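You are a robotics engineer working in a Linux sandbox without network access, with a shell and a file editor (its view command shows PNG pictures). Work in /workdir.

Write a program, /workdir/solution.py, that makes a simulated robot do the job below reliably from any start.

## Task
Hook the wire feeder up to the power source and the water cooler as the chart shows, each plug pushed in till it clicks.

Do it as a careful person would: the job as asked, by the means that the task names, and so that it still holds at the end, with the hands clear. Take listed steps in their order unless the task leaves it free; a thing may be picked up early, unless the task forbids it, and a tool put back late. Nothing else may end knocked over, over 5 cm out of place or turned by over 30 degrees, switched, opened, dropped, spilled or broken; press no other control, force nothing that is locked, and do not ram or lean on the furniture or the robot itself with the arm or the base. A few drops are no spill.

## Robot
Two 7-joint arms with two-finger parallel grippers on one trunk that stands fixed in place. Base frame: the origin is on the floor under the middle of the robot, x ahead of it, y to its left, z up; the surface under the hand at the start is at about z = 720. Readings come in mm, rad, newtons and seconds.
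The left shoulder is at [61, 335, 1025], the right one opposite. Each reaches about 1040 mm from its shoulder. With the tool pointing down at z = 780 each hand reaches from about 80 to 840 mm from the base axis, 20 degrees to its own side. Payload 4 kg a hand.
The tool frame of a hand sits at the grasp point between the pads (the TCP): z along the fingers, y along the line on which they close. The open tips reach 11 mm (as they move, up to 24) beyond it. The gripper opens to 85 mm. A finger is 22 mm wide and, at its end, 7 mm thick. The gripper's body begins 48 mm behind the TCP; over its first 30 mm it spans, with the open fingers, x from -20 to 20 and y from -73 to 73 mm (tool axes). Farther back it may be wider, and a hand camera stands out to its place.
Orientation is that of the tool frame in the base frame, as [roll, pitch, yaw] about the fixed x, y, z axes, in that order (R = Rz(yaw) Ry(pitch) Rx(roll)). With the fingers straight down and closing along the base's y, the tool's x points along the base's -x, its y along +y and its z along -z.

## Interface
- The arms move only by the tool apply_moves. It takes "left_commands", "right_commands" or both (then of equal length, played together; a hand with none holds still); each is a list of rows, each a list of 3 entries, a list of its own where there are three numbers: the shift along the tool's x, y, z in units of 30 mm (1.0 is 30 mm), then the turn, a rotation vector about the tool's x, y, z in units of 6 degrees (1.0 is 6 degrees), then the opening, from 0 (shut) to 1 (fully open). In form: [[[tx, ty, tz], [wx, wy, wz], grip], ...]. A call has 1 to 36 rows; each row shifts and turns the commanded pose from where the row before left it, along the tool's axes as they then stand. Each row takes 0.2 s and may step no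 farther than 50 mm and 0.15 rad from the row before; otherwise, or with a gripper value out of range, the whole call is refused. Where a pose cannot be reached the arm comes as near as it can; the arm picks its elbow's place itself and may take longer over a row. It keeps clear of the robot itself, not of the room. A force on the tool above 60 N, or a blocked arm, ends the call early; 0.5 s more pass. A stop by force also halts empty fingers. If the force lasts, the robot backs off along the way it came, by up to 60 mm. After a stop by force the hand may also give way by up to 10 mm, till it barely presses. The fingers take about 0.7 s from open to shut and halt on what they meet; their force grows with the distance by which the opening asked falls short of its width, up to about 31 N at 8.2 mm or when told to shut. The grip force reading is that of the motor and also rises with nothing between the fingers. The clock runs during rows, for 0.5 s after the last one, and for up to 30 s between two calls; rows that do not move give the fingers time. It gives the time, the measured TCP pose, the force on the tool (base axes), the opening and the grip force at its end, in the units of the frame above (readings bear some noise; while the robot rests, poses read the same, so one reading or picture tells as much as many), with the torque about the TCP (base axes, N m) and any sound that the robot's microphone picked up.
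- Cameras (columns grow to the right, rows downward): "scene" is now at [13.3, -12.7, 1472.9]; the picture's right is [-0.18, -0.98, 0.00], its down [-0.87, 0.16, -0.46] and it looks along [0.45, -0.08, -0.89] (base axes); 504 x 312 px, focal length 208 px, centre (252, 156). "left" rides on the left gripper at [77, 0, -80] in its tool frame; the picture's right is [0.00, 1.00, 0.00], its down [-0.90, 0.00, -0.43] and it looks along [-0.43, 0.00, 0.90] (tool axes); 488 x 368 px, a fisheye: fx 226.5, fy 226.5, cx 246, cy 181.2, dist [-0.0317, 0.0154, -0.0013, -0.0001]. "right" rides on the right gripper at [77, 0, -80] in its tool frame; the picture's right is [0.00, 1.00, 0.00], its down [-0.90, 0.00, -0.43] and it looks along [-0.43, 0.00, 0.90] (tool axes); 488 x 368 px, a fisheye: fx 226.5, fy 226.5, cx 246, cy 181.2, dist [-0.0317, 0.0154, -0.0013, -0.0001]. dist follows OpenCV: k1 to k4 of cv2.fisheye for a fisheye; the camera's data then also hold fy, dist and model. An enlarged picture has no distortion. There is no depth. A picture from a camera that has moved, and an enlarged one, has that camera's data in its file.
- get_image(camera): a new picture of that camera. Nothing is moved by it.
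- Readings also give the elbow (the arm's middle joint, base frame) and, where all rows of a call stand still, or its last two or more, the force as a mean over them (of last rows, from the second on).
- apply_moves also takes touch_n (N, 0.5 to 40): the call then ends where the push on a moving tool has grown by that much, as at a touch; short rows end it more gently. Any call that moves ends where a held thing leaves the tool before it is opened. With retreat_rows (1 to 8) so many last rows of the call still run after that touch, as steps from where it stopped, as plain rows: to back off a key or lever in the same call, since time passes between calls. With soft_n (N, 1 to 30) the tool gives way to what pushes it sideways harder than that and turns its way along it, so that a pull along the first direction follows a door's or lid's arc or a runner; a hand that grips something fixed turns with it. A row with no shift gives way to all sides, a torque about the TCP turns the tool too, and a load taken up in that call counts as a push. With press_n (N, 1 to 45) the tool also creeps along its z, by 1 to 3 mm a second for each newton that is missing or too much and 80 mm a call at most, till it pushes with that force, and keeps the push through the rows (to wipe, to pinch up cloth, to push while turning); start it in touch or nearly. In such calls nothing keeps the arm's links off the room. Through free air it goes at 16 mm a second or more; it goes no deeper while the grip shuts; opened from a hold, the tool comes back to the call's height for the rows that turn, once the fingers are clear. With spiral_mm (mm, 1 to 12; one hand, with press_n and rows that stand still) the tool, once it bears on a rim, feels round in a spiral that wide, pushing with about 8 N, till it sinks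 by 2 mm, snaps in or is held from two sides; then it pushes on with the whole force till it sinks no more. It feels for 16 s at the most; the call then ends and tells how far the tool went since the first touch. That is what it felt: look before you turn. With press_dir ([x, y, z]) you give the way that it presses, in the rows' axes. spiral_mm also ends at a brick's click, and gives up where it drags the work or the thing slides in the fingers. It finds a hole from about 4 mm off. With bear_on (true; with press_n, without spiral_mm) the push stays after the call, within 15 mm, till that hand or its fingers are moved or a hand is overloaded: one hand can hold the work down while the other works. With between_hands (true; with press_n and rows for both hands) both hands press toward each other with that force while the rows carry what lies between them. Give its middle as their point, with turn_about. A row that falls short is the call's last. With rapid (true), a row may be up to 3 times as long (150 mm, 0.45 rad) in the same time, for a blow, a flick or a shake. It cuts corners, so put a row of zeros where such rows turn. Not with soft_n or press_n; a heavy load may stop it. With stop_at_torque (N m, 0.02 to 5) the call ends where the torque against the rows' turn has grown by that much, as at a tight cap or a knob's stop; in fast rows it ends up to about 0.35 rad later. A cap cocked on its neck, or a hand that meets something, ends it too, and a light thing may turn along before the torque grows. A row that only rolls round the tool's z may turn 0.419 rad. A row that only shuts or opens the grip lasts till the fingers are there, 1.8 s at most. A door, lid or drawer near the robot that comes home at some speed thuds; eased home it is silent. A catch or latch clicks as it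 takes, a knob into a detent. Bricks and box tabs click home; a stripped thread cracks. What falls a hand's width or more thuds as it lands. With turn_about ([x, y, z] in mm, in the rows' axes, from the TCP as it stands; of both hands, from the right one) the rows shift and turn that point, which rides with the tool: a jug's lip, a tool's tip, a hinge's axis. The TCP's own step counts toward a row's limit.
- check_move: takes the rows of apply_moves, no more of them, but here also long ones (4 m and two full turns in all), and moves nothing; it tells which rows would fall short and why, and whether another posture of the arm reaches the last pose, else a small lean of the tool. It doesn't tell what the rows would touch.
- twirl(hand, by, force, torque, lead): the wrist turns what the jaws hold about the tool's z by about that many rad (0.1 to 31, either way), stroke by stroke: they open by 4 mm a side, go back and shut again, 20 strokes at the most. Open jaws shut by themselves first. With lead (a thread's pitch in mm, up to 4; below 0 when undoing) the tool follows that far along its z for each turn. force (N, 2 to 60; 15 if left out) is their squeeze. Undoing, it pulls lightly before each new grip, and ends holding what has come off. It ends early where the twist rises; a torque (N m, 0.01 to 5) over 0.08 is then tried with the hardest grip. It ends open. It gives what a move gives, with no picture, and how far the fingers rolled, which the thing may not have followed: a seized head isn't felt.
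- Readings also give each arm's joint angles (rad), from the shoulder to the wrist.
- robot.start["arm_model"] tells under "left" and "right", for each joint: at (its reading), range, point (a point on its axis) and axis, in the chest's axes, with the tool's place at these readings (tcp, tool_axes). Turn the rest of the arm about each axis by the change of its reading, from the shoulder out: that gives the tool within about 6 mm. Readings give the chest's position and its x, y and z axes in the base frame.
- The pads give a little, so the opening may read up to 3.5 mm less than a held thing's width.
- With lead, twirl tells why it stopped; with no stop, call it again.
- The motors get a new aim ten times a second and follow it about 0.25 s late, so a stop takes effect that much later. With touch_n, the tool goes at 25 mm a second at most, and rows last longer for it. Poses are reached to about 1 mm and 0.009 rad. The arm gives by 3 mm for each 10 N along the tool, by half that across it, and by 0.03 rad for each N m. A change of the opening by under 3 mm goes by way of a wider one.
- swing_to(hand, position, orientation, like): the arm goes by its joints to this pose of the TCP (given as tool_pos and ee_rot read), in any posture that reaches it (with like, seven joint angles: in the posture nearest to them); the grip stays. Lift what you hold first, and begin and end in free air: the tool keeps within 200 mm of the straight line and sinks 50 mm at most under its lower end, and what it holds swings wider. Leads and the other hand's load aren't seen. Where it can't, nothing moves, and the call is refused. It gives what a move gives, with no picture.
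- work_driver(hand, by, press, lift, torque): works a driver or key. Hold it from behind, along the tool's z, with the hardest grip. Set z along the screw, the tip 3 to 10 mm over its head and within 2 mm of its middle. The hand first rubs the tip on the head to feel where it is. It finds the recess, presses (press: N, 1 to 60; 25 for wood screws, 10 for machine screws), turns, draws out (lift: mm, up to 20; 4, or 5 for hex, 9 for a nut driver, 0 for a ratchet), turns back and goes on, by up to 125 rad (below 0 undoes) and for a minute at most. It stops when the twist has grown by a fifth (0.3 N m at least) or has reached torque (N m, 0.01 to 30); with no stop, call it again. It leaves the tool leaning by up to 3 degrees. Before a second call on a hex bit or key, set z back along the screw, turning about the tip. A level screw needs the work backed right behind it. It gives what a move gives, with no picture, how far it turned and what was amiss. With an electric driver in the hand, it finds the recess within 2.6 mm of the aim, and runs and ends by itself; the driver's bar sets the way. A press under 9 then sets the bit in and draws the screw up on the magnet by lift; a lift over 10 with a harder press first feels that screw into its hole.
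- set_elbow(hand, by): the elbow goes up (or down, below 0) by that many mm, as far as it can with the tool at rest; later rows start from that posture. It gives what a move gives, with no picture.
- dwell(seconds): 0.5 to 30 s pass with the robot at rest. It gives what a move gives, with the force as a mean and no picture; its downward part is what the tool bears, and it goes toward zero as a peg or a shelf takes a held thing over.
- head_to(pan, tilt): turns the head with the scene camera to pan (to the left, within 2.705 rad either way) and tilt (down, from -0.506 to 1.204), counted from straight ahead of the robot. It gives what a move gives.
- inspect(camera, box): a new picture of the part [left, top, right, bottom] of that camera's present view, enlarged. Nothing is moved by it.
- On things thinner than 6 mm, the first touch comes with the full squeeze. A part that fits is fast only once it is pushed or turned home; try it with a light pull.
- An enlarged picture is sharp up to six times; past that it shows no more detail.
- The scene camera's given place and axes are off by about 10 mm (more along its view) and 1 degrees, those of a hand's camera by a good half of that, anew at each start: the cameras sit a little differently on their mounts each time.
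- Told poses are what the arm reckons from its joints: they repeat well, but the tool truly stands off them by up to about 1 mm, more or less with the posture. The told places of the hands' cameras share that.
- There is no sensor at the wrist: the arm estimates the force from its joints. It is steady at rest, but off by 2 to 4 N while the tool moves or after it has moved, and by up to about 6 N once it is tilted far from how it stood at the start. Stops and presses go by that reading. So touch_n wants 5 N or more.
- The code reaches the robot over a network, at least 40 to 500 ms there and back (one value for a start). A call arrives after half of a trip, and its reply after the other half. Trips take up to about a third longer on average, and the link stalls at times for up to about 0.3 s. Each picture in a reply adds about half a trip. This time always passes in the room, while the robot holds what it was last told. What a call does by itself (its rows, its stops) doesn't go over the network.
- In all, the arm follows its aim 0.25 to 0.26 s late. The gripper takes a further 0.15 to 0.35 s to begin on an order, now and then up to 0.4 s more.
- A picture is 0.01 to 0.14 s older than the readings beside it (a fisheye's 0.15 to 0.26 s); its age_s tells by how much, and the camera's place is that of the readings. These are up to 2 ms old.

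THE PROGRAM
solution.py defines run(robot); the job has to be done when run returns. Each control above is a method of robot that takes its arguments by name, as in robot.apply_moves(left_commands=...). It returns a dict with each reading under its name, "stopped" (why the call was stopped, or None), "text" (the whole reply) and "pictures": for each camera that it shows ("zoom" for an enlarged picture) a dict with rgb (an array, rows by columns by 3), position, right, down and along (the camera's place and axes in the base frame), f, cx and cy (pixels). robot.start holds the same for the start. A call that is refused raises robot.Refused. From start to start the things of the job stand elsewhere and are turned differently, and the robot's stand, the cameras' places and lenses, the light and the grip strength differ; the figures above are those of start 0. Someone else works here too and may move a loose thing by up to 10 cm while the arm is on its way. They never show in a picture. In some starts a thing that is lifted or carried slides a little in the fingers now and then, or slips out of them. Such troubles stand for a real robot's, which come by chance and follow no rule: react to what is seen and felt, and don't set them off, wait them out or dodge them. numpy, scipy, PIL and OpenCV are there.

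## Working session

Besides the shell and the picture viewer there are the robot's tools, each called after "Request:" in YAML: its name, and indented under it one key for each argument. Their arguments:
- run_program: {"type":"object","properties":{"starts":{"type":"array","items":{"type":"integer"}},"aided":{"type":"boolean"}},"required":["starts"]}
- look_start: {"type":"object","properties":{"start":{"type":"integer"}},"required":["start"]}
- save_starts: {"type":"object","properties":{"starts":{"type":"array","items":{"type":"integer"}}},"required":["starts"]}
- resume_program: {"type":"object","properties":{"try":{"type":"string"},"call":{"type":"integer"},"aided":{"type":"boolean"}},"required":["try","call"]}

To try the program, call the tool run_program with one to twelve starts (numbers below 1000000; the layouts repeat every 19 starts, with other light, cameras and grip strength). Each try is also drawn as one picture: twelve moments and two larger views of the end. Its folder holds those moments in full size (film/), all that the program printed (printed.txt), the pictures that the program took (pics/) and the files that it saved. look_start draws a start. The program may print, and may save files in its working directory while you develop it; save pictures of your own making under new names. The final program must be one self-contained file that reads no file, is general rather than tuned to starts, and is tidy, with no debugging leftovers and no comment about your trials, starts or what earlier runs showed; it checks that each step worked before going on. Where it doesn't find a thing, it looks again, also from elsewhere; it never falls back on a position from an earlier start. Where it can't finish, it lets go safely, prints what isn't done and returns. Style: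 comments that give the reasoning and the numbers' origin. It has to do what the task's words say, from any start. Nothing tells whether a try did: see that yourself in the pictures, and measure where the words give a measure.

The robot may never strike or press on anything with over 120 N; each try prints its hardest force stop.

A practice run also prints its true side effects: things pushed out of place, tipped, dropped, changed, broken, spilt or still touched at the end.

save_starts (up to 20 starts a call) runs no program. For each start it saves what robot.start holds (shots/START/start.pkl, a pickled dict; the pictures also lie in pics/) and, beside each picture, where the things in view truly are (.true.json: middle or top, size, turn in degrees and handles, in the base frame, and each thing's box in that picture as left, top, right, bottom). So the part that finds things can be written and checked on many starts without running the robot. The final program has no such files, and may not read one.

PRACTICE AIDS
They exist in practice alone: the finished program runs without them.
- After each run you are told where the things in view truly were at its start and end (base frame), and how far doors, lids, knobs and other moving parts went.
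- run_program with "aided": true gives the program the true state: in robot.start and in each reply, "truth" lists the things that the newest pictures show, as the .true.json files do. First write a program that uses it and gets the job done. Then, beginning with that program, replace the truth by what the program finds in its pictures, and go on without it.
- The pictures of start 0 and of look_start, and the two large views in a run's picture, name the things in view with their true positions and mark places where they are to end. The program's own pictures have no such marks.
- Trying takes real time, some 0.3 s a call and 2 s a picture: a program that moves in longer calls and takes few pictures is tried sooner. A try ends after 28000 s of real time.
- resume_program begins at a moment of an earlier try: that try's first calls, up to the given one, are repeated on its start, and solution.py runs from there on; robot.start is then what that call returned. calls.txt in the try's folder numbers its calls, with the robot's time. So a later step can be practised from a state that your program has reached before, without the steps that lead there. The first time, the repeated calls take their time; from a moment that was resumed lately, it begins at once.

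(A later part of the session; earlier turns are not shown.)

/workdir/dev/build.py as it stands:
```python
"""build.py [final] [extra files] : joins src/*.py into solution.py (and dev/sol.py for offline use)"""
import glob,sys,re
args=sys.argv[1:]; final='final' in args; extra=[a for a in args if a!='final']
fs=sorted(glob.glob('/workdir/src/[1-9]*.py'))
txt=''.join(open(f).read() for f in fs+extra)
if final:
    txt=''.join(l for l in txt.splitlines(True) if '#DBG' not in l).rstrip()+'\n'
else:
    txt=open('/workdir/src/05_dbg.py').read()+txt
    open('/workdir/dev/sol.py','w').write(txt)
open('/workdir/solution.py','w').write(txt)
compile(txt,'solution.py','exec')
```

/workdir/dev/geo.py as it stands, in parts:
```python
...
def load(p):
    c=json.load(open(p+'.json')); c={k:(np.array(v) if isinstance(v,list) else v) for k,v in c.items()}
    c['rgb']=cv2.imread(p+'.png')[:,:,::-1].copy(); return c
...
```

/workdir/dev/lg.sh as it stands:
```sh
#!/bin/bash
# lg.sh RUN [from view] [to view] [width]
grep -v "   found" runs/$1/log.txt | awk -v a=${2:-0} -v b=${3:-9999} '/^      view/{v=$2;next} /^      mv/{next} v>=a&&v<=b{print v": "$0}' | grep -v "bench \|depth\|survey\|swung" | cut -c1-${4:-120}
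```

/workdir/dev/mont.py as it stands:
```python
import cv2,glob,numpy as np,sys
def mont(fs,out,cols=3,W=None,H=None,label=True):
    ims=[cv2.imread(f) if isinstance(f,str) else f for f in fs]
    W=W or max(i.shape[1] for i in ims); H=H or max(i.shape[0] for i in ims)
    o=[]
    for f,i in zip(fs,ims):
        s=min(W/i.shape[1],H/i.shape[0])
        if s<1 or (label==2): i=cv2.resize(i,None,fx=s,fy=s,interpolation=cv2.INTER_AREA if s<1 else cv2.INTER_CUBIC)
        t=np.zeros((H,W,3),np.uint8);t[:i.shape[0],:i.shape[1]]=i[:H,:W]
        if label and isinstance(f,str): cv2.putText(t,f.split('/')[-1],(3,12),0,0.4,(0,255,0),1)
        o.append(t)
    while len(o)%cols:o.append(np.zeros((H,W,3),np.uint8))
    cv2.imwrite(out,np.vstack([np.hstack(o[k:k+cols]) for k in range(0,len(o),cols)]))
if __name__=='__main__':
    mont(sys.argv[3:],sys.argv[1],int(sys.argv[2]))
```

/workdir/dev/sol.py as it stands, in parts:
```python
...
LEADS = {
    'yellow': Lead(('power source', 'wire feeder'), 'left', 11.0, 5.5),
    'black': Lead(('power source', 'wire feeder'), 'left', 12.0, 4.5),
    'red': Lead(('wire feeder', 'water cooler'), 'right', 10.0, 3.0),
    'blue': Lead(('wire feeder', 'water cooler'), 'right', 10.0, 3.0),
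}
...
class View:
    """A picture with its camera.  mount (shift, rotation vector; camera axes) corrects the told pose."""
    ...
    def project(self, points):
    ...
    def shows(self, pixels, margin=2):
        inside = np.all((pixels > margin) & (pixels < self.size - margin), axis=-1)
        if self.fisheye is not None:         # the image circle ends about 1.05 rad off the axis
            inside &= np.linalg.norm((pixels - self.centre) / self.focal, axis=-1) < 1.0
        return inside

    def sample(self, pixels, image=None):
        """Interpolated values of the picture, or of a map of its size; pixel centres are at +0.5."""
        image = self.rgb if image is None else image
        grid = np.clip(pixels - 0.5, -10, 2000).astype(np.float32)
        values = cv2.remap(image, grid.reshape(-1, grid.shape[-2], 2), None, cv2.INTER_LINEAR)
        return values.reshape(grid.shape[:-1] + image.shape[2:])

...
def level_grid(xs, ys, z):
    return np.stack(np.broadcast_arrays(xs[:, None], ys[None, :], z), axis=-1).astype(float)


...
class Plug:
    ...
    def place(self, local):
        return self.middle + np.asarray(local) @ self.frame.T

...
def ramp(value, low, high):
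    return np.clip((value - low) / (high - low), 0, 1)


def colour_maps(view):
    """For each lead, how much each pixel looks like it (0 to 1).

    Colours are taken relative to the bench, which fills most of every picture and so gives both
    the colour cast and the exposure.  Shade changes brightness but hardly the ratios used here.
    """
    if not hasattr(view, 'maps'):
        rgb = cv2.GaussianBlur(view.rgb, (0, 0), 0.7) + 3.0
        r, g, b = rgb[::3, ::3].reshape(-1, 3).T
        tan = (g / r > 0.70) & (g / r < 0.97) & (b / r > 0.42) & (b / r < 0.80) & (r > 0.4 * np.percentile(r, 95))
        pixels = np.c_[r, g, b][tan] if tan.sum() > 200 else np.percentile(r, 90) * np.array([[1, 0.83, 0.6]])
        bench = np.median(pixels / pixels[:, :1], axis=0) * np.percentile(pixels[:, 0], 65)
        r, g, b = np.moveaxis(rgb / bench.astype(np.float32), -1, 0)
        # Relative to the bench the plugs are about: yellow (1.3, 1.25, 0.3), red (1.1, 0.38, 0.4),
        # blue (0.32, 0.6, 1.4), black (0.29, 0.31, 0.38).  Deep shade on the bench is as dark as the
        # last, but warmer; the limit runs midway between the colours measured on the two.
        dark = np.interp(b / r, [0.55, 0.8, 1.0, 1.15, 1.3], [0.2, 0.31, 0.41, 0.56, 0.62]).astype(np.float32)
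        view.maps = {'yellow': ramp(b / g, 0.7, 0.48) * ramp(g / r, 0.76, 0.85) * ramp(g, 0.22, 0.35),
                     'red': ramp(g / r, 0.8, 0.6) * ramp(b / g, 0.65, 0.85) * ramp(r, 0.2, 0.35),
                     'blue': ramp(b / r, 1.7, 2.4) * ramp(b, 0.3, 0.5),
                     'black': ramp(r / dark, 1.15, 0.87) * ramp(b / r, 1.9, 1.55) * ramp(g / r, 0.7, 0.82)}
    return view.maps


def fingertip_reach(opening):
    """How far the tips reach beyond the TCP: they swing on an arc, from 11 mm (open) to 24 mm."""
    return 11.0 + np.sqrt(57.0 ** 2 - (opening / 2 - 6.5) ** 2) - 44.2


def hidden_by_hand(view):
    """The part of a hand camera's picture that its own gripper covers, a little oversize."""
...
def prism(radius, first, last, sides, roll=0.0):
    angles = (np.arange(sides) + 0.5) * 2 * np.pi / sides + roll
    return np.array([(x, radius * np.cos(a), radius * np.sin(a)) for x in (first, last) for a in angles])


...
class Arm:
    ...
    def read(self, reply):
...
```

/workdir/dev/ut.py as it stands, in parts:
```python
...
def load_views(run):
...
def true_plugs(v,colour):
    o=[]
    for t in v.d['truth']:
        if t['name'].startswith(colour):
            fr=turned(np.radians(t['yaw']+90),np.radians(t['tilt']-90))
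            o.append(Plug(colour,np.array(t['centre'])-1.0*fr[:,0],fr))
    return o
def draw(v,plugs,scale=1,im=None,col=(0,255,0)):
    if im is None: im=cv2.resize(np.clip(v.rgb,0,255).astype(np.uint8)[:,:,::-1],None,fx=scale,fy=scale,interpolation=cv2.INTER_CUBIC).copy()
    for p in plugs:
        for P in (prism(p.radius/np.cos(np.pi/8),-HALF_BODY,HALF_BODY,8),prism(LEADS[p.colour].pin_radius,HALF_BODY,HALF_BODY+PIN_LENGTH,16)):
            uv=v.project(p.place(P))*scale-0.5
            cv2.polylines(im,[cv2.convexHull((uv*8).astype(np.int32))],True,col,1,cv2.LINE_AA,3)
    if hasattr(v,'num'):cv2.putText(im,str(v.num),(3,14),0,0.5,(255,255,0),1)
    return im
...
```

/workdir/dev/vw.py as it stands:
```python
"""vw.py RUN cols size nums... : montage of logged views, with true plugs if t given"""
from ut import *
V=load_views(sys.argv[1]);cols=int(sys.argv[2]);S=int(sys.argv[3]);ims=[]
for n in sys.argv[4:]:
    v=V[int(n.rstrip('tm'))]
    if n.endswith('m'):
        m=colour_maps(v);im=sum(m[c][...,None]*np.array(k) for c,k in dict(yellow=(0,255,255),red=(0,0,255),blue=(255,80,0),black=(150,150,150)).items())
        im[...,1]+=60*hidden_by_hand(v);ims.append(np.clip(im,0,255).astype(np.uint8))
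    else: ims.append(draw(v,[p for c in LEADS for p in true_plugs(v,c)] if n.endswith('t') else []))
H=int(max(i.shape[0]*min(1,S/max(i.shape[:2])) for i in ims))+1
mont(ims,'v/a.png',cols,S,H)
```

View /workdir/v/a.png

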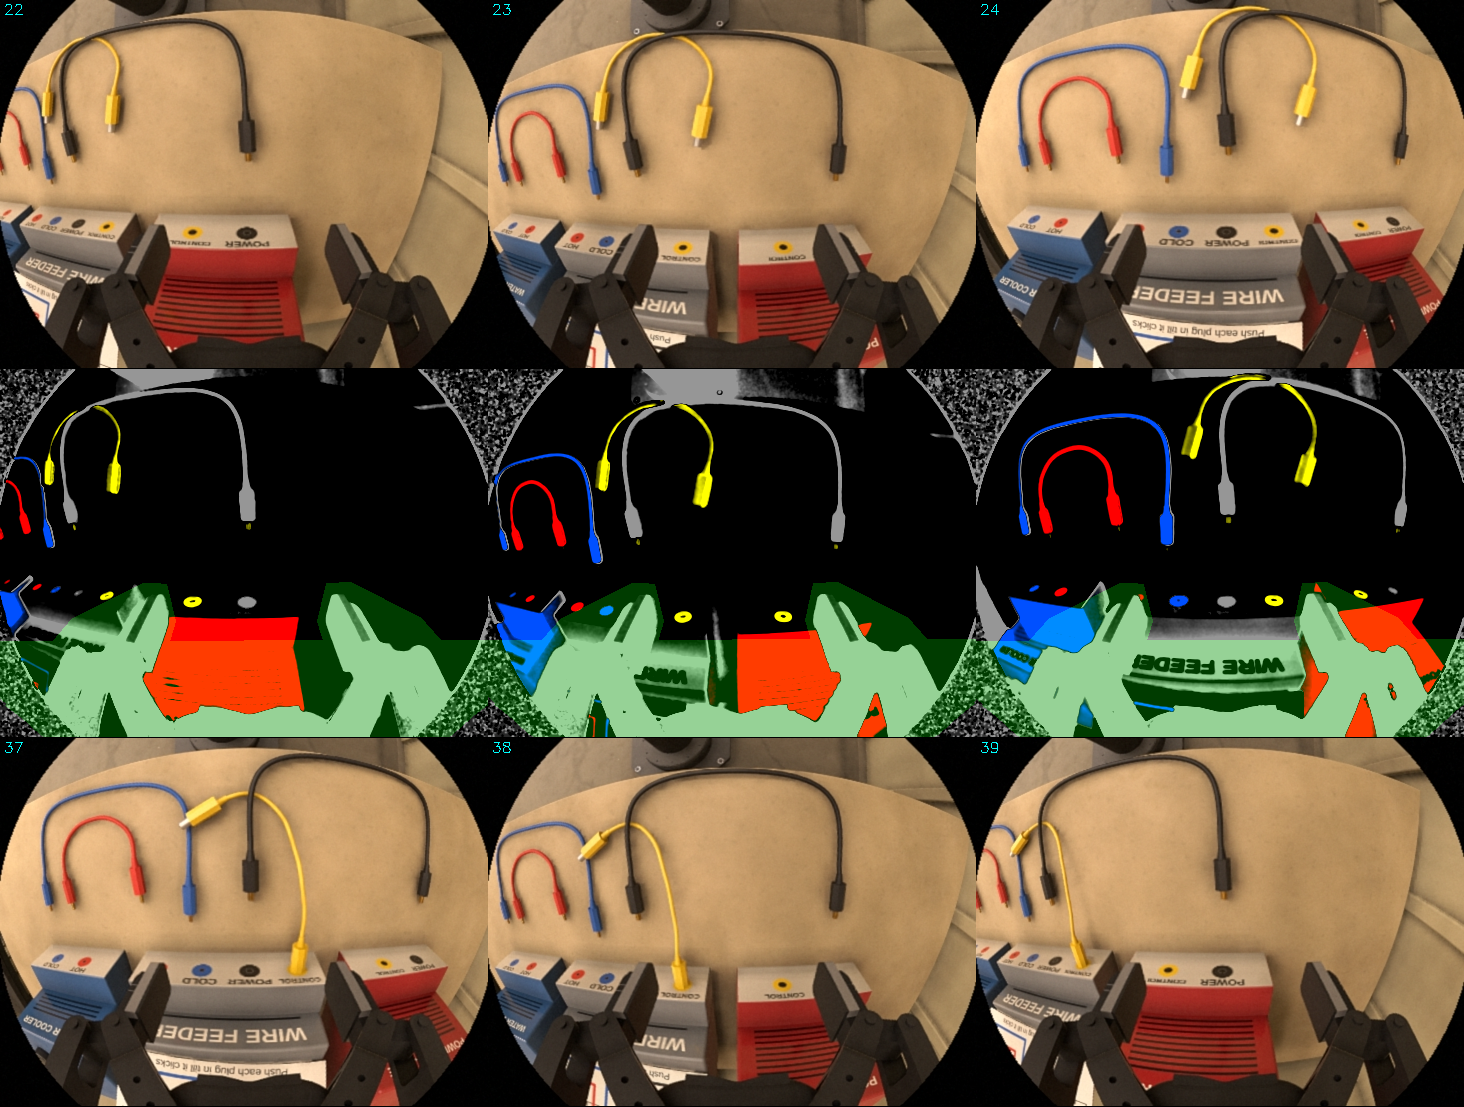

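```bash
cd /workdir; cat > dev/t_cols.py <<'E'
from ut import *
import glob
def rel(view):
    rgb = cv2.GaussianBlur(view.rgb, (0, 0), 0.7) + 3.0
    r, g, b = rgb[::3, ::3].reshape(-1, 3).T
    tan = (g / r > 0.70) & (g / r < 0.97) & (b / r > 0.42) & (b / r < 0.80) & (r > 0.4 * np.percentile(r, 95))
    pixels = np.c_[r, g, b][tan] if tan.sum() > 200 else np.percentile(r, 90) * np.array([[1, 0.83, 0.6]])
    bench = np.median(pixels / pixels[:, :1], axis=0) * np.percentile(pixels[:, 0], 65)
    return rgb/bench,bench
D={}
for d in sorted(glob.glob('runs/01[2-9]_start*')):
    run=d.split('/')[-1];V=load_views(run);first={};v=0
    for l in open(d+'/log.txt'):
        s=l.split()
        if s and s[0]=='view':v=int(s[1])
        if s and s[0]=='bench':first.setdefault(s[1],v)
    o=''
    for side,n in first.items():
        for c in [c for c,l in LEADS.items() if l.hand==side]:
            S=[];M=[];B=[]
            for k in (n-2,n-1,n):
                v=V[k];R,bench=rel(v);m=colour_maps(v)[c]
                for p in true_plugs(v,c):
                    if np.linalg.norm(p.middle-v.pos)>420:continue
                    mask=np.zeros(R.shape[:2],np.uint8)
                    uv=v.project(p.place(prism(p.radius-2,-18,18,8)))
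                    cv2.fillConvexPoly(mask,cv2.convexHull((uv-0.5).round().astype(np.int32)),1)
                    mask=cv2.erode(mask,np.ones((3,3),np.uint8))
                    S.append(R[mask>0]);M.append(m[mask>0])
                xs,ys=np.arange(-230,-10,5.)+v.machines['wire feeder'].middle[0],np.arange(-400,400,5.)
                uv=v.project(level_grid(xs,ys,720.));ok=v.shows(uv)&(v.sample(uv,hidden_by_hand(v))<.5)
                B.append(v.sample(uv,R.astype(np.float32))[ok])
            S=np.vstack(S);M=np.concatenate(M);D[run,c]=(S,np.vstack(B),bench)
            o+=f' {c} {np.mean(M):.2f}'
        o+=f' {bench.round()}'
    print(run,o)
pickle.dump(D,open('v/cols.pkl','wb'))
E
python3 dev/t_cols.py
```

```text
012_start12  yellow 0.93 black 1.00 [195. 167. 124.] red 1.00 blue 1.00 [194. 168. 123.]
012_start14  yellow 0.97 black 1.00 [168. 139.  99.] red 1.00 blue 0.98 [188. 156. 115.]
012_start15  yellow 1.00 black 1.00 [147. 121.  86.]
012_start3  yellow 0.92 black 0.96 [203. 171. 126.]
013_start38  yellow 0.99 black 0.98 [160. 131.  93.] red 1.00 blue 0.98 [183. 155. 114.]
013_start39  yellow 0.98 black 1.00 [148. 123.  93.] red 1.00 blue 1.00 [147. 122.  91.]
013_start40  yellow 1.00 black 1.00 [165. 141. 102.] red 1.00 blue 1.00 [174. 144. 103.]
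013_start41  yellow 1.00 black 1.00 [190. 156. 114.] red 1.00 blue 1.00 [182. 149. 108.]
013_start42  yellow 1.00 black 1.00 [190. 160. 119.] red 1.00 blue 1.00 [170. 144. 108.]
013_start43  yellow 1.00 black 1.00 [174. 151. 114.] red 1.00 blue 0.99 [208. 176. 129.]
013_start47  yellow 1.00 black 0.99 [178. 149. 109.] red 1.00 blue 0.99 [177. 144. 102.]
013_start48  yellow 1.00 black 1.00 [174. 141. 102.] red 1.00 blue 1.00 [157. 127.  92.]
013_start49  yellow 1.00 black 1.00 [151. 130.  95.] red 0.99 blue 0.99 [145. 126.  93.]
013_start51  yellow 1.00 black 1.00 [166. 140. 100.] red 1.00 blue 1.00 [174. 144. 103.]
013_start53  yellow 1.00 black 0.99 [211. 170. 120.] red 1.00 blue 0.99 [205. 173. 127.]
013_start55  yellow 1.00 black 1.00 [160. 132.  93.] red 1.00 blue 0.99 [180. 142. 100.]
014_start44  yellow 0.98 black 1.00 [170. 145. 106.] red 1.00 blue 1.00 [154. 133.  97.]
014_start45  yellow 1.00 black 1.00 [177. 146. 103.] red 1.00 blue 1.00 [182. 155. 110.]
014_start46  yellow 1.00 black 0.99 [182. 153. 112.] red 1.00 blue 1.00 [185. 158. 114.]
014_start50  yellow 1.00 black 1.00 [177. 150. 109.] red 1.00 blue 0.98 [161. 136. 100.]
014_start52  yellow 0.99 black 1.00 [164. 135.  97.] red 1.00 blue 1.00 [167. 133.  95.]
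014_start54  yellow 0.99 black 1.00 [170. 138.  98.] red 1.00 blue 1.00 [174. 160. 125.]
015_start109  yellow 0.81 black 1.00 [213. 170. 120.] red 1.00 blue 1.00 [199. 164. 119.]
015_start63  yellow 0.79 black 1.00 [216. 182. 134.] red 1.00 blue 1.00 [227. 193. 143.]
015_start64  yellow 0.98 black 1.00 [199. 169. 123.] red 0.85 blue 0.98 [247. 214. 156.]
015_start71  yellow 0.99 black 1.00 [157. 137. 103.] red 1.00 blue 1.00 [127. 112.  82.]
015_start83  yellow 1.00 black 0.98 [220. 191. 143.] red 1.00 blue 0.98 [214. 181. 137.]
015_start90  yellow 0.96 black 1.00 [184. 158. 122.] red 1.00 blue 1.00 [176. 151. 117.]
```

```bash
cd /workdir; dev/lg.sh 015_start64 44 110 130 | grep -v "held\| gap\|choose" | head -34; cat > dev/p_cols.py <<'E'
import pickle,numpy as np,cv2
D=pickle.load(open('/workdir/v/cols.pkl','rb'))
def plot(fx,fy,xr,yr,name):
    im=np.full((400,500,3),255,np.uint8)
    def put(S,col):
        x=((fx(S)-xr[0])/(xr[1]-xr[0])*499).astype(int);y=(399-(fy(S)-yr[0])/(yr[1]-yr[0])*399).astype(int)
        ok=(x>=0)&(x<500)&(y>=0)&(y<400);im[y[ok],x[ok]]=col
    for (r,c),(S,B,b) in D.items(): put(B[::3],(150,190,150))
    for (r,c),(S,B,b) in D.items(): put(S,dict(yellow=(0,190,230),red=(0,0,255),blue=(255,0,0),black=(0,0,0))[c])
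    for t in np.arange(0,3,0.2):
        x=int((t-xr[0])/(xr[1]-xr[0])*499);y=int(399-(t-yr[0])/(yr[1]-yr[0])*399)
        cv2.putText(im,'%.1f'%t,(x-8,395),0,0.35,(0,0,0));cv2.putText(im,'%.1f'%t,(0,y+3),0,0.35,(0,0,0))
    cv2.putText(im,name,(200,15),0,0.5,(0,0,0));return im
a=plot(lambda S:S[:,2]/S[:,1],lambda S:S[:,1]/S[:,0],(0,1.6),(0.2,1.4),'x b/g, y g/r')
b=plot(lambda S:S[:,2]/S[:,1],lambda S:S[:,1],(0,1.6),(0,1.8),'x b/g, y g')
c=plot(lambda S:S[:,1]/S[:,0],lambda S:S[:,0],(0,1.6),(0,1.8),'x g/r, y r')
cv2.imwrite('/workdir/v/b.png',np.hstack([a,b,c]))
E
python3 dev/p_cols.py; python3 dev/vw.py 015_start64 3 488 46 47 48 46m 47m 48m
```

```text
48:    cable grasp [657.35 -99.96 746.06] [-28.88   5.73   0.  ] 24.0 4.19
51:    cable grasp [516.69 -88.92 746.06] [57.52  5.73  0.  ] 24.0 3.42
54: connect red wire feeder
55:    close red 0.95 0.95377547 [ 639.31 -188.1   729.26] [-60.26   0.07] ERR [ 1.1 -0.3  0.3 -0.3  0.1]
55:    grasp [ 638.41 -186.52  747.22] [-60.26   5.8    0.  ] 34.48 0.0 32
61: TROUBLE a red plug isn't seen
64:    cable grasp [617.41 -28.52 746.06] [-28.94   5.73   0.  ] 24.0 3.42
67: TROUBLE a red plug isn't seen
70:    cable grasp [ 549.59 -280.58  746.06] [-56.33   5.73   0.  ] 16.0 5.52
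70: TROUBLE the fingers met something 15 mm short of the grip
73: connect red water cooler
74:    close red 0.91 0.38220426 [ 556.01 -293.15  729.9 ] [-60.21   0.15] ERR [ 1.  -0.6 -0.1 -0.2  0.2]
74: TROUBLE the red plug isn't where it was seen
77:    cable grasp [ 552.73 -278.06  746.06] [-56.11   5.73   0.  ] 24.0 4.19
77: TROUBLE the fingers shut to 20 mm instead of 8
80: connect red water cooler
81:    close red 0.9 0.35657522 [ 561.67 -291.61  729.53] [-57.14   0.15] ERR [ 1.7 -0.3 -0.5 -0.1  0.2]
81: TROUBLE the red plug isn't where it was seen
84: connect red water cooler
85:    close red 0.89 0.36208284 [ 561.62 -292.06  729.5 ] [-57.03   0.01] ERR [ 2.1 -0.6 -0.5 -0.   0. ]
85: TROUBLE the red plug isn't where it was seen
88:    cable grasp [ 531.41 -241.56  746.06] [-68.95   5.73   0.  ] 24.0 3.42
91: connect red water cooler
92:    close red 0.95 1.0 [ 674.24 -224.5   729.84] [25.87 -0.05] ERR [-0.4 -1.5 -0.2 -0.1 -0. ]
92:    grasp [ 669.45 -226.83  748.35] [25.87 16.04 -0.  ] 34.48 1.97 28
97: connect blue wire feeder
98:    close blue 0.92 0.9840289 [ 546.61 -151.56  729.71] [-95.68  -0.03] ERR [ 2.6 -0.1 -1.3 -0.7  5. ]
98:    grasp [ 541.52 -148.96  750.48] [-95.68   5.73  14.32] 34.48 5.31 14
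104: connect blue water cooler
105:    close blue 0.95 1.0 [ 507.17 -320.68  729.66] [-17.89   0.26] ERR [ 0.7 -1.5  0.7  0.1  0.3]
105:    grasp [ 505.41 -320.11  747.25] [-17.89   5.99   0.  ] 34.48 0.0 40
```

View /workdir/v/a.png

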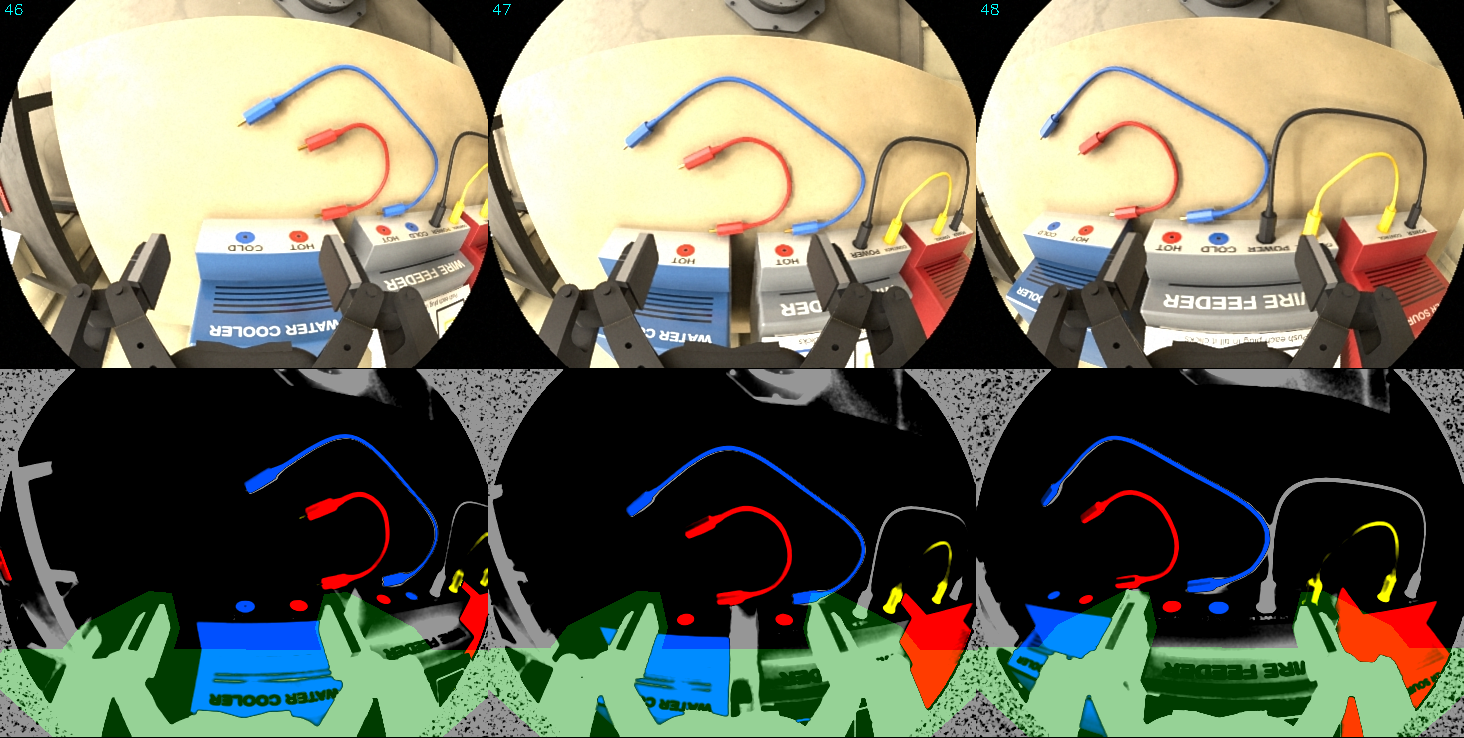

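View /workdir/v/b.png

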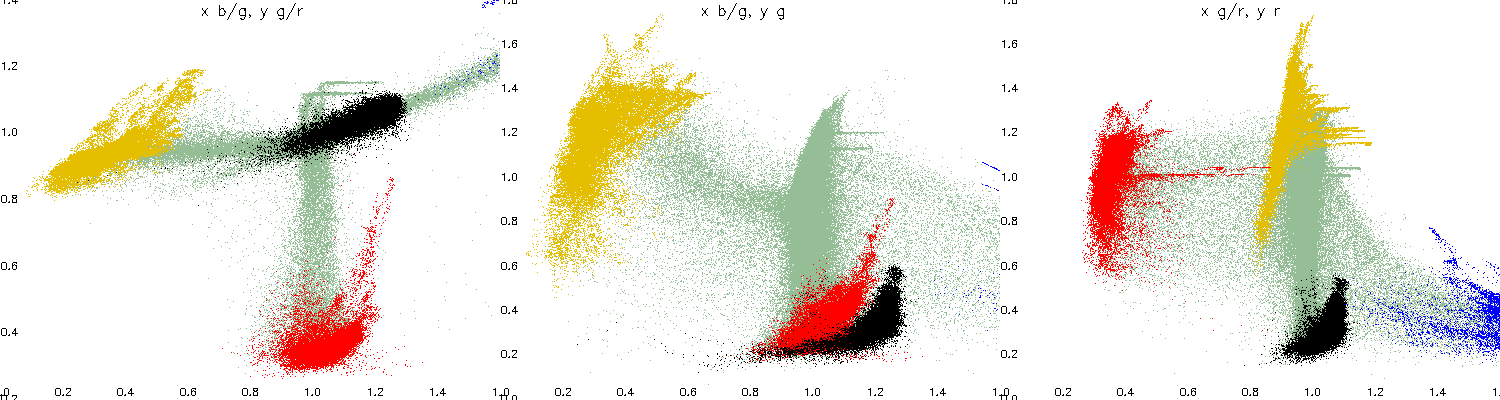

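Request:
save_starts:
  starts: [200,201,202,203,204,205,206,207,208,209,210,211,212,213,214,215,216,217,218,219]

```text
shots/200: start.pkl, pics/000_scene.true.json, pics/000_right.true.json, pics/000_left.true.json
shots/201: start.pkl, pics/000_scene.true.json, pics/000_right.true.json, pics/000_left.true.json
shots/202: start.pkl, pics/000_scene.true.json, pics/000_right.true.json, pics/000_left.true.json
shots/203: start.pkl, pics/000_scene.true.json, pics/000_right.true.json, pics/000_left.true.json
shots/204: start.pkl, pics/000_scene.true.json, pics/000_right.true.json, pics/000_left.true.json
shots/205: start.pkl, pics/000_scene.true.json, pics/000_right.true.json, pics/000_left.true.json
shots/206: start.pkl, pics/000_scene.true.json, pics/000_right.true.json, pics/000_left.true.json
shots/207: start.pkl, pics/000_scene.true.json, pics/000_right.true.json, pics/000_left.true.json
shots/208: start.pkl, pics/000_scene.true.json, pics/000_right.true.json, pics/000_left.true.json
shots/209: start.pkl, pics/000_scene.true.json, pics/000_right.true.json, pics/000_left.true.json
shots/210: start.pkl, pics/000_scene.true.json, pics/000_right.true.json, pics/000_left.true.json
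shots/211: start.pkl, pics/000_scene.true.json, pics/000_right.true.json, pics/000_left.true.json
shots/212: start.pkl, pics/000_scene.true.json, pics/000_right.true.json, pics/000_left.true.json
shots/213: start.pkl, pics/000_scene.true.json, pics/000_right.true.json, pics/000_left.true.json
shots/214: start.pkl, pics/000_scene.true.json, pics/000_right.true.json, pics/000_left.true.json
shots/215: start.pkl, pics/000_scene.true.json, pics/000_right.true.json, pics/000_left.true.json
shots/216: start.pkl, pics/000_scene.true.json, pics/000_right.true.json, pics/000_left.true.json
shots/217: start.pkl, pics/000_scene.true.json, pics/000_right.true.json, pics/000_left.true.json
shots/218: start.pkl, pics/000_scene.true.json, pics/000_right.true.json, pics/000_left.true.json
shots/219: start.pkl, pics/000_scene.true.json, pics/000_right.true.json, pics/000_left.true.json
```

Request:
save_starts:
  starts: [220,221,222,223,224,225,226,227,228,229,230,231,232,233,234,235,236,237,238,239]

```text
shots/220: start.pkl, pics/000_scene.true.json, pics/000_right.true.json, pics/000_left.true.json
shots/221: start.pkl, pics/000_scene.true.json, pics/000_right.true.json, pics/000_left.true.json
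shots/222: start.pkl, pics/000_scene.true.json, pics/000_right.true.json, pics/000_left.true.json
shots/223: start.pkl, pics/000_scene.true.json, pics/000_right.true.json, pics/000_left.true.json
shots/224: start.pkl, pics/000_scene.true.json, pics/000_right.true.json, pics/000_left.true.json
shots/225: start.pkl, pics/000_scene.true.json, pics/000_right.true.json, pics/000_left.true.json
shots/226: start.pkl, pics/000_scene.true.json, pics/000_right.true.json, pics/000_left.true.json
shots/227: start.pkl, pics/000_scene.true.json, pics/000_right.true.json, pics/000_left.true.json
shots/228: start.pkl, pics/000_scene.true.json, pics/000_right.true.json, pics/000_left.true.json
shots/229: start.pkl, pics/000_scene.true.json, pics/000_right.true.json, pics/000_left.true.json
shots/230: start.pkl, pics/000_scene.true.json, pics/000_right.true.json, pics/000_left.true.json
shots/231: start.pkl, pics/000_scene.true.json, pics/000_right.true.json, pics/000_left.true.json
shots/232: start.pkl, pics/000_scene.true.json, pics/000_right.true.json, pics/000_left.true.json
shots/233: start.pkl, pics/000_scene.true.json, pics/000_right.true.json, pics/000_left.true.json
shots/234: start.pkl, pics/000_scene.true.json, pics/000_right.true.json, pics/000_left.true.json
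shots/235: start.pkl, pics/000_scene.true.json, pics/000_right.true.json, pics/000_left.true.json
shots/236: start.pkl, pics/000_scene.true.json, pics/000_right.true.json, pics/000_left.true.json
shots/237: start.pkl, pics/000_scene.true.json, pics/000_right.true.json, pics/000_left.true.json
shots/238: start.pkl, pics/000_scene.true.json, pics/000_right.true.json, pics/000_left.true.json
shots/239: start.pkl, pics/000_scene.true.json, pics/000_right.true.json, pics/000_left.true.json
```

Request:
save_starts:
  starts: [240,241,242,243,244,245,246,247,248,249,250,251,252,253,254,255,256,257,258,259]

```text
shots/240: start.pkl, pics/000_scene.true.json, pics/000_right.true.json, pics/000_left.true.json
shots/241: start.pkl, pics/000_scene.true.json, pics/000_right.true.json, pics/000_left.true.json
shots/242: start.pkl, pics/000_scene.true.json, pics/000_right.true.json, pics/000_left.true.json
shots/243: start.pkl, pics/000_scene.true.json, pics/000_right.true.json, pics/000_left.true.json
shots/244: start.pkl, pics/000_scene.true.json, pics/000_right.true.json, pics/000_left.true.json
shots/245: start.pkl, pics/000_scene.true.json, pics/000_right.true.json, pics/000_left.true.json
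shots/246: start.pkl, pics/000_scene.true.json, pics/000_right.true.json, pics/000_left.true.json
shots/247: start.pkl, pics/000_scene.true.json, pics/000_right.true.json, pics/000_left.true.json
shots/248: start.pkl, pics/000_scene.true.json, pics/000_right.true.json, pics/000_left.true.json
shots/249: start.pkl, pics/000_scene.true.json, pics/000_right.true.json, pics/000_left.true.json
shots/250: start.pkl, pics/000_scene.true.json, pics/000_right.true.json, pics/000_left.true.json
shots/251: start.pkl, pics/000_scene.true.json, pics/000_right.true.json, pics/000_left.true.json
shots/252: start.pkl, pics/000_scene.true.json, pics/000_right.true.json, pics/000_left.true.json
shots/253: start.pkl, pics/000_scene.true.json, pics/000_right.true.json, pics/000_left.true.json
shots/254: start.pkl, pics/000_scene.true.json, pics/000_right.true.json, pics/000_left.true.json
shots/255: start.pkl, pics/000_scene.true.json, pics/000_right.true.json, pics/000_left.true.json
shots/256: start.pkl, pics/000_scene.true.json, pics/000_right.true.json, pics/000_left.true.json
shots/257: start.pkl, pics/000_scene.true.json, pics/000_right.true.json, pics/000_left.true.json
shots/258: start.pkl, pics/000_scene.true.json, pics/000_right.true.json, pics/000_left.true.json
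shots/259: start.pkl, pics/000_scene.true.json, pics/000_right.true.json, pics/000_left.true.json
```

```bash
cd /workdir; cat > dev/t_found.py <<'E'
import glob,re,numpy as np
num=r'-?\d+\.?\d*(?:e-?\d+)?'
T=[];F=[]
for d in sorted(glob.glob('runs/01[2-9]_start*')):
    side=None;v=0
    for l in open(d+'/log.txt'):
        s=l.split()
        if s and s[0]=='view':v=int(s[1])
        if s and s[0]=='bench':side=s[1]
        if s and s[0]=='found' and (s[1] in('yellow','black'))==(side=='left'):
            n=[float(x) for x in re.findall(num,l)]
            if len(n)<10:continue
            (T if np.linalg.norm(n[7:10])<14 else F).append((round(n[0]+n[1],2),n[0],n[1],s[1],d[5:],v,n[2:5],round(np.linalg.norm(n[7:10]))))
T.sort();F.sort(reverse=True)
print(len(T),len(F));print(np.percentile([t[0] for t in T],[1,5,25,50]))
for t in [t for t in T if t[4]!='015_start109'][:10]:print('T',t)
for t in F[:12]:print('F',t)
E
python3 dev/t_found.py
```

```text
1520 812
[1.2719 1.57   1.82   1.9   ]
T (0.99, 0.7, 0.29, 'black', '012_start14', 27, [597.31, 81.09, 731.39], 12)
T (1.02, 0.75, 0.27, 'black', '012_start14', 36, [598.2, 31.27, 731.41], 11)
T (1.07, 0.73, 0.34, 'black', '014_start44', 40, [485.31, 23.66, 731.37], 1)
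T (1.12, 0.78, 0.34, 'black', '014_start44', 55, [483.68, 33.04, 731.35], 8)
T (1.21, 0.78, 0.43, 'black', '014_start45', 28, [559.42, 16.31, 731.35], 2)
T (1.28, 0.69, 0.59, 'blue', '015_start64', 61, [668.65, -92.21, 729.68], 3)
T (1.28, 0.72, 0.56, 'black', '014_start50', 53, [650.23, 114.16, 731.2], 1)
T (1.3, 0.66, 0.64, 'black', '014_start52', 204, [537.35, 414.34, 745.37], 10)
T (1.31, 0.69, 0.62, 'blue', '014_start45', 77, [678.58, -109.06, 729.54], 3)
T (1.33, 0.74, 0.59, 'black', '014_start52', 54, [634.46, 517.56, 731.74], 2)
F (1.38, 0.95, 0.43, 'yellow', '014_start52', 180, [571.97, 309.83, 775.39], 24)
F (1.36, 0.94, 0.42, 'yellow', '014_start52', 133, [576.54, 314.57, 772.47], 18)
F (1.33, 0.91, 0.42, 'yellow', '014_start52', 148, [569.54, 312.47, 778.76], 27)
F (1.32, 0.92, 0.4, 'yellow', '014_start52', 192, [577.46, 314.4, 768.6], 17)
F (1.31, 0.87, 0.44, 'red', '015_start64', 48, [692.86, -165.58, 729.52], 22)
F (1.3, 0.9, 0.4, 'yellow', '014_start52', 142, [569.28, 311.61, 775.38], 26)
F (1.28, 0.91, 0.37, 'yellow', '014_start52', 145, [572.92, 310.31, 770.63], 22)
F (1.27, 0.91, 0.36, 'yellow', '014_start52', 186, [574.55, 314.29, 769.87], 20)
F (1.27, 0.9, 0.37, 'yellow', '014_start52', 136, [572.64, 317.94, 769.94], 22)
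F (1.25, 0.97, 0.28, 'black', '014_start52', 118, [655.06, 380.35, 731.41], 151)
F (1.25, 0.81, 0.44, 'red', '015_start63', 45, [550.16, -20.03, 729.5], 24)
F (1.25, 0.79, 0.46, 'red', '014_start45', 73, [662.58, -132.22, 729.53], 19)
```

```bash
cd /workdir; cat > dev/t_shots.py <<'E'
from ut import *
import glob,json
rows=[]
for s in sorted(int(d.split('/')[1]) for d in glob.glob('shots/*')):
    st=pickle.load(open(f'shots/{s}/start.pkl','rb'))
    for side in('left','right'):
        v=View(st['pictures'][side]);T=json.load(open(f'shots/{s}/pics/000_{side}.true.json'))['things']
        P=np.array([t['centre'] for t in T if 'plug' in t['name']])
        if len(P)==0:continue
        c=P.mean(0);uv=v.project(level_grid(c[0]+np.arange(-60,60,5.),c[1]+np.arange(-200,200,5.),720.))
        ok=v.shows(uv)
        if ok.sum()<50:continue
        px=v.sample(uv)[ok];b=np.percentile(px,65,axis=0)
        g=cv2.cvtColor(v.rgb,cv2.COLOR_RGB2GRAY)
        rows.append((b[0],s,side,b.round(),round(b[1]/b[0],2),round(b[2]/b[0],2),round(float((px[:,0]>252).mean()),2)))
rows.sort(key=lambda r:r[0])
for r in rows[:6]+rows[-12:]:print(*r[1:])
print(np.percentile([r[0] for r in rows],[5,25,50,75,95]),len(rows))
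for k in(4,5):
    q=sorted(rows,key=lambda r:r[k]);print([(r[1],r[2][0],r[k]) for r in q[:3]+q[-3:]])
E
python3 dev/t_shots.py
```

```text
244 left [130. 104.  76.] 0.81 0.59 0.0
202 right [136. 114.  86.] 0.84 0.63 0.0
17 right [138. 119.  87.] 0.86 0.63 0.0
7 right [139. 116.  87.] 0.84 0.63 0.0
202 left [144. 119.  88.] 0.83 0.62 0.0
15 left [145. 119.  82.] 0.82 0.57 0.0
207 right [213. 191. 150.] 0.9 0.71 0.01
236 right [215. 180. 129.] 0.84 0.6 0.02
237 left [215. 188. 148.] 0.88 0.69 0.01
254 left [216. 182. 138.] 0.84 0.64 0.0
238 right [217. 183. 129.] 0.84 0.6 0.01
249 left [218. 177. 126.] 0.81 0.58 0.01
3 right [220. 180. 129.] 0.82 0.59 0.01
3 left [231. 192. 139.] 0.83 0.6 0.01
8 right [233. 194. 139.] 0.83 0.6 0.03
5 left [240. 197. 146.] 0.82 0.61 0.02
213 left [253. 214. 163.] 0.84 0.64 0.4
229 right [255. 222. 163.] 0.87 0.64 0.72
[146.74 163.23 177.89 194.93 216.42] 158
[(211, 'l', 0.78), (200, 'r', 0.78), (227, 'r', 0.79), (203, 'r', 0.9), (207, 'r', 0.9), (17, 'l', 0.92)]
[(239, 'l', 0.54), (239, 'r', 0.54), (200, 'r', 0.54), (247, 'l', 0.71), (207, 'r', 0.71), (203, 'r', 0.72)]
```

```bash
cd /workdir; cp dev/sol.py dev/sol_old.py; python3 - <<'E'
f='src/40_plugs.py';s=open(f).read()
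a=s.index('def colour_maps');b=s.index('def fingertip_reach')
s=s[:a]+'''def bench_colour(rgb):
    """The colour of the tan bench, which fills most of every picture and so gives both the colour
    cast and the exposure.  In a bright picture its red is clipped, so blue has to give the exposure."""
    pixels = rgb[::3, ::3].reshape(-1, 3)
    r, g, b = pixels.T
    clipped = (r > 250) & (b > 0.5 * g) & (b < 0.9 * g)
    tan = (g / r > 0.70) & (g / r < 0.97) & (b / r > 0.42) & (b / r < 0.80) & (r > 0.4 * np.percentile(r, 95))
    plain = pixels[tan & ~clipped]
    cast = np.median(plain / plain[:, 2:], axis=0) if len(plain) > 200 else np.array([1.65, 1.38, 1.0])
    level = np.percentile(b[tan | clipped], 65) if np.sum(tan | clipped) > 200 else np.percentile(r, 90) / cast[0]
    return (cast * level).astype(np.float32)


def colour_maps(view):
    """For each lead, how much each pixel looks like it (0 to 1), from its colour relative to the bench.

    On that scale the plugs are about: yellow (1.3, 1.25, 0.3), red (1.1, 0.38, 0.4), blue (0.32, 0.6,
    1.4), black (0.29, 0.31, 0.38).  Shade changes brightness but hardly the ratios used here.  The
    limits run midway between the colours measured on the plugs and on the bench.
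    """
    if not hasattr(view, 'maps'):
        rgb = cv2.GaussianBlur(view.rgb, (0, 0), 0.7) + 3.0
        r, g, b = np.moveaxis(rgb / bench_colour(rgb), -1, 0)
        # Deep shade on the bench is as dark as the black lead, but warmer.
        dark = np.interp(b / r, [0.55, 0.8, 1.0, 1.15, 1.3], [0.2, 0.31, 0.41, 0.56, 0.62]).astype(np.float32)
        # A glint adds white, which is bluer than the bench, and burns out the plug's strongest channel.
        glint = ramp(rgb.max(-1), 215, 250)
        view.maps = {'yellow': ramp(b / g - 0.17 * glint, 0.7, 0.48) * ramp(g / r, 0.76, 0.85) * ramp(g, 0.22, 0.35),
                     'red': ramp(g / r - 0.25 * glint * ramp(b / g, 1.05, 1.2), 0.8, 0.6) * ramp(b / g, 0.65, 0.85) *
                     ramp(r, 0.2, 0.35),
                     'blue': ramp(b / r, 1.7, 2.4) * ramp(b, 0.3, 0.5),
                     'black': ramp(r / dark, 1.15, 0.87) * ramp(b / r, 1.9, 1.55) * ramp(g / r, 0.7, 0.82)}
    return view.maps


'''+s[b:]
open(f,'w').write(s)
E
python3 dev/build.py; python3 dev/t_cols.py | awk '{m=1; for(i=2;i<NF;i++) if($i~/^(yellow|black|red|blue)$/ && $(i+1)<0.97) m=0; if(!m||/start(109|63|64)/)print}'
cat > dev/m_shots.py <<'E'
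from ut import *
ims=[];ms=[]
for a in sys.argv[1:]:
    if ':' in a:
        run,n=a.split(':');v=load_views(run)[int(n)]
    else:
        v=View(pickle.load(open(f'shots/{a[:-1]}/start.pkl','rb'))['pictures'][dict(l='left',r='right')[a[-1]]])
    m=colour_maps(v);im=sum(m[c][...,None]*np.array(k) for c,k in dict(yellow=(0,255,255),red=(0,0,255),blue=(255,80,0),black=(150,150,150)).items())
    ims.append(draw(v,[]));ms.append(np.clip(im,0,255).astype(np.uint8))
h=max(i.shape[0]*min(1,400/max(i.shape[:2])) for i in ims)
mont(ims+ms,'v/a.png',len(ims),400,int(h)+1)
E
python3 dev/m_shots.py 213l 229r 015_start64:48 015_start64:74
```

```text
012_start3  yellow 1.00 black 0.96 [203. 171. 126.]
015_start109  yellow 1.00 black 1.00 [213. 170. 120.] red 1.00 blue 1.00 [199. 164. 119.]
015_start63  yellow 1.00 black 1.00 [216. 182. 134.] red 1.00 blue 1.00 [227. 193. 143.]
015_start64  yellow 0.98 black 1.00 [199. 169. 123.] red 1.00 blue 0.98 [247. 214. 156.]
```

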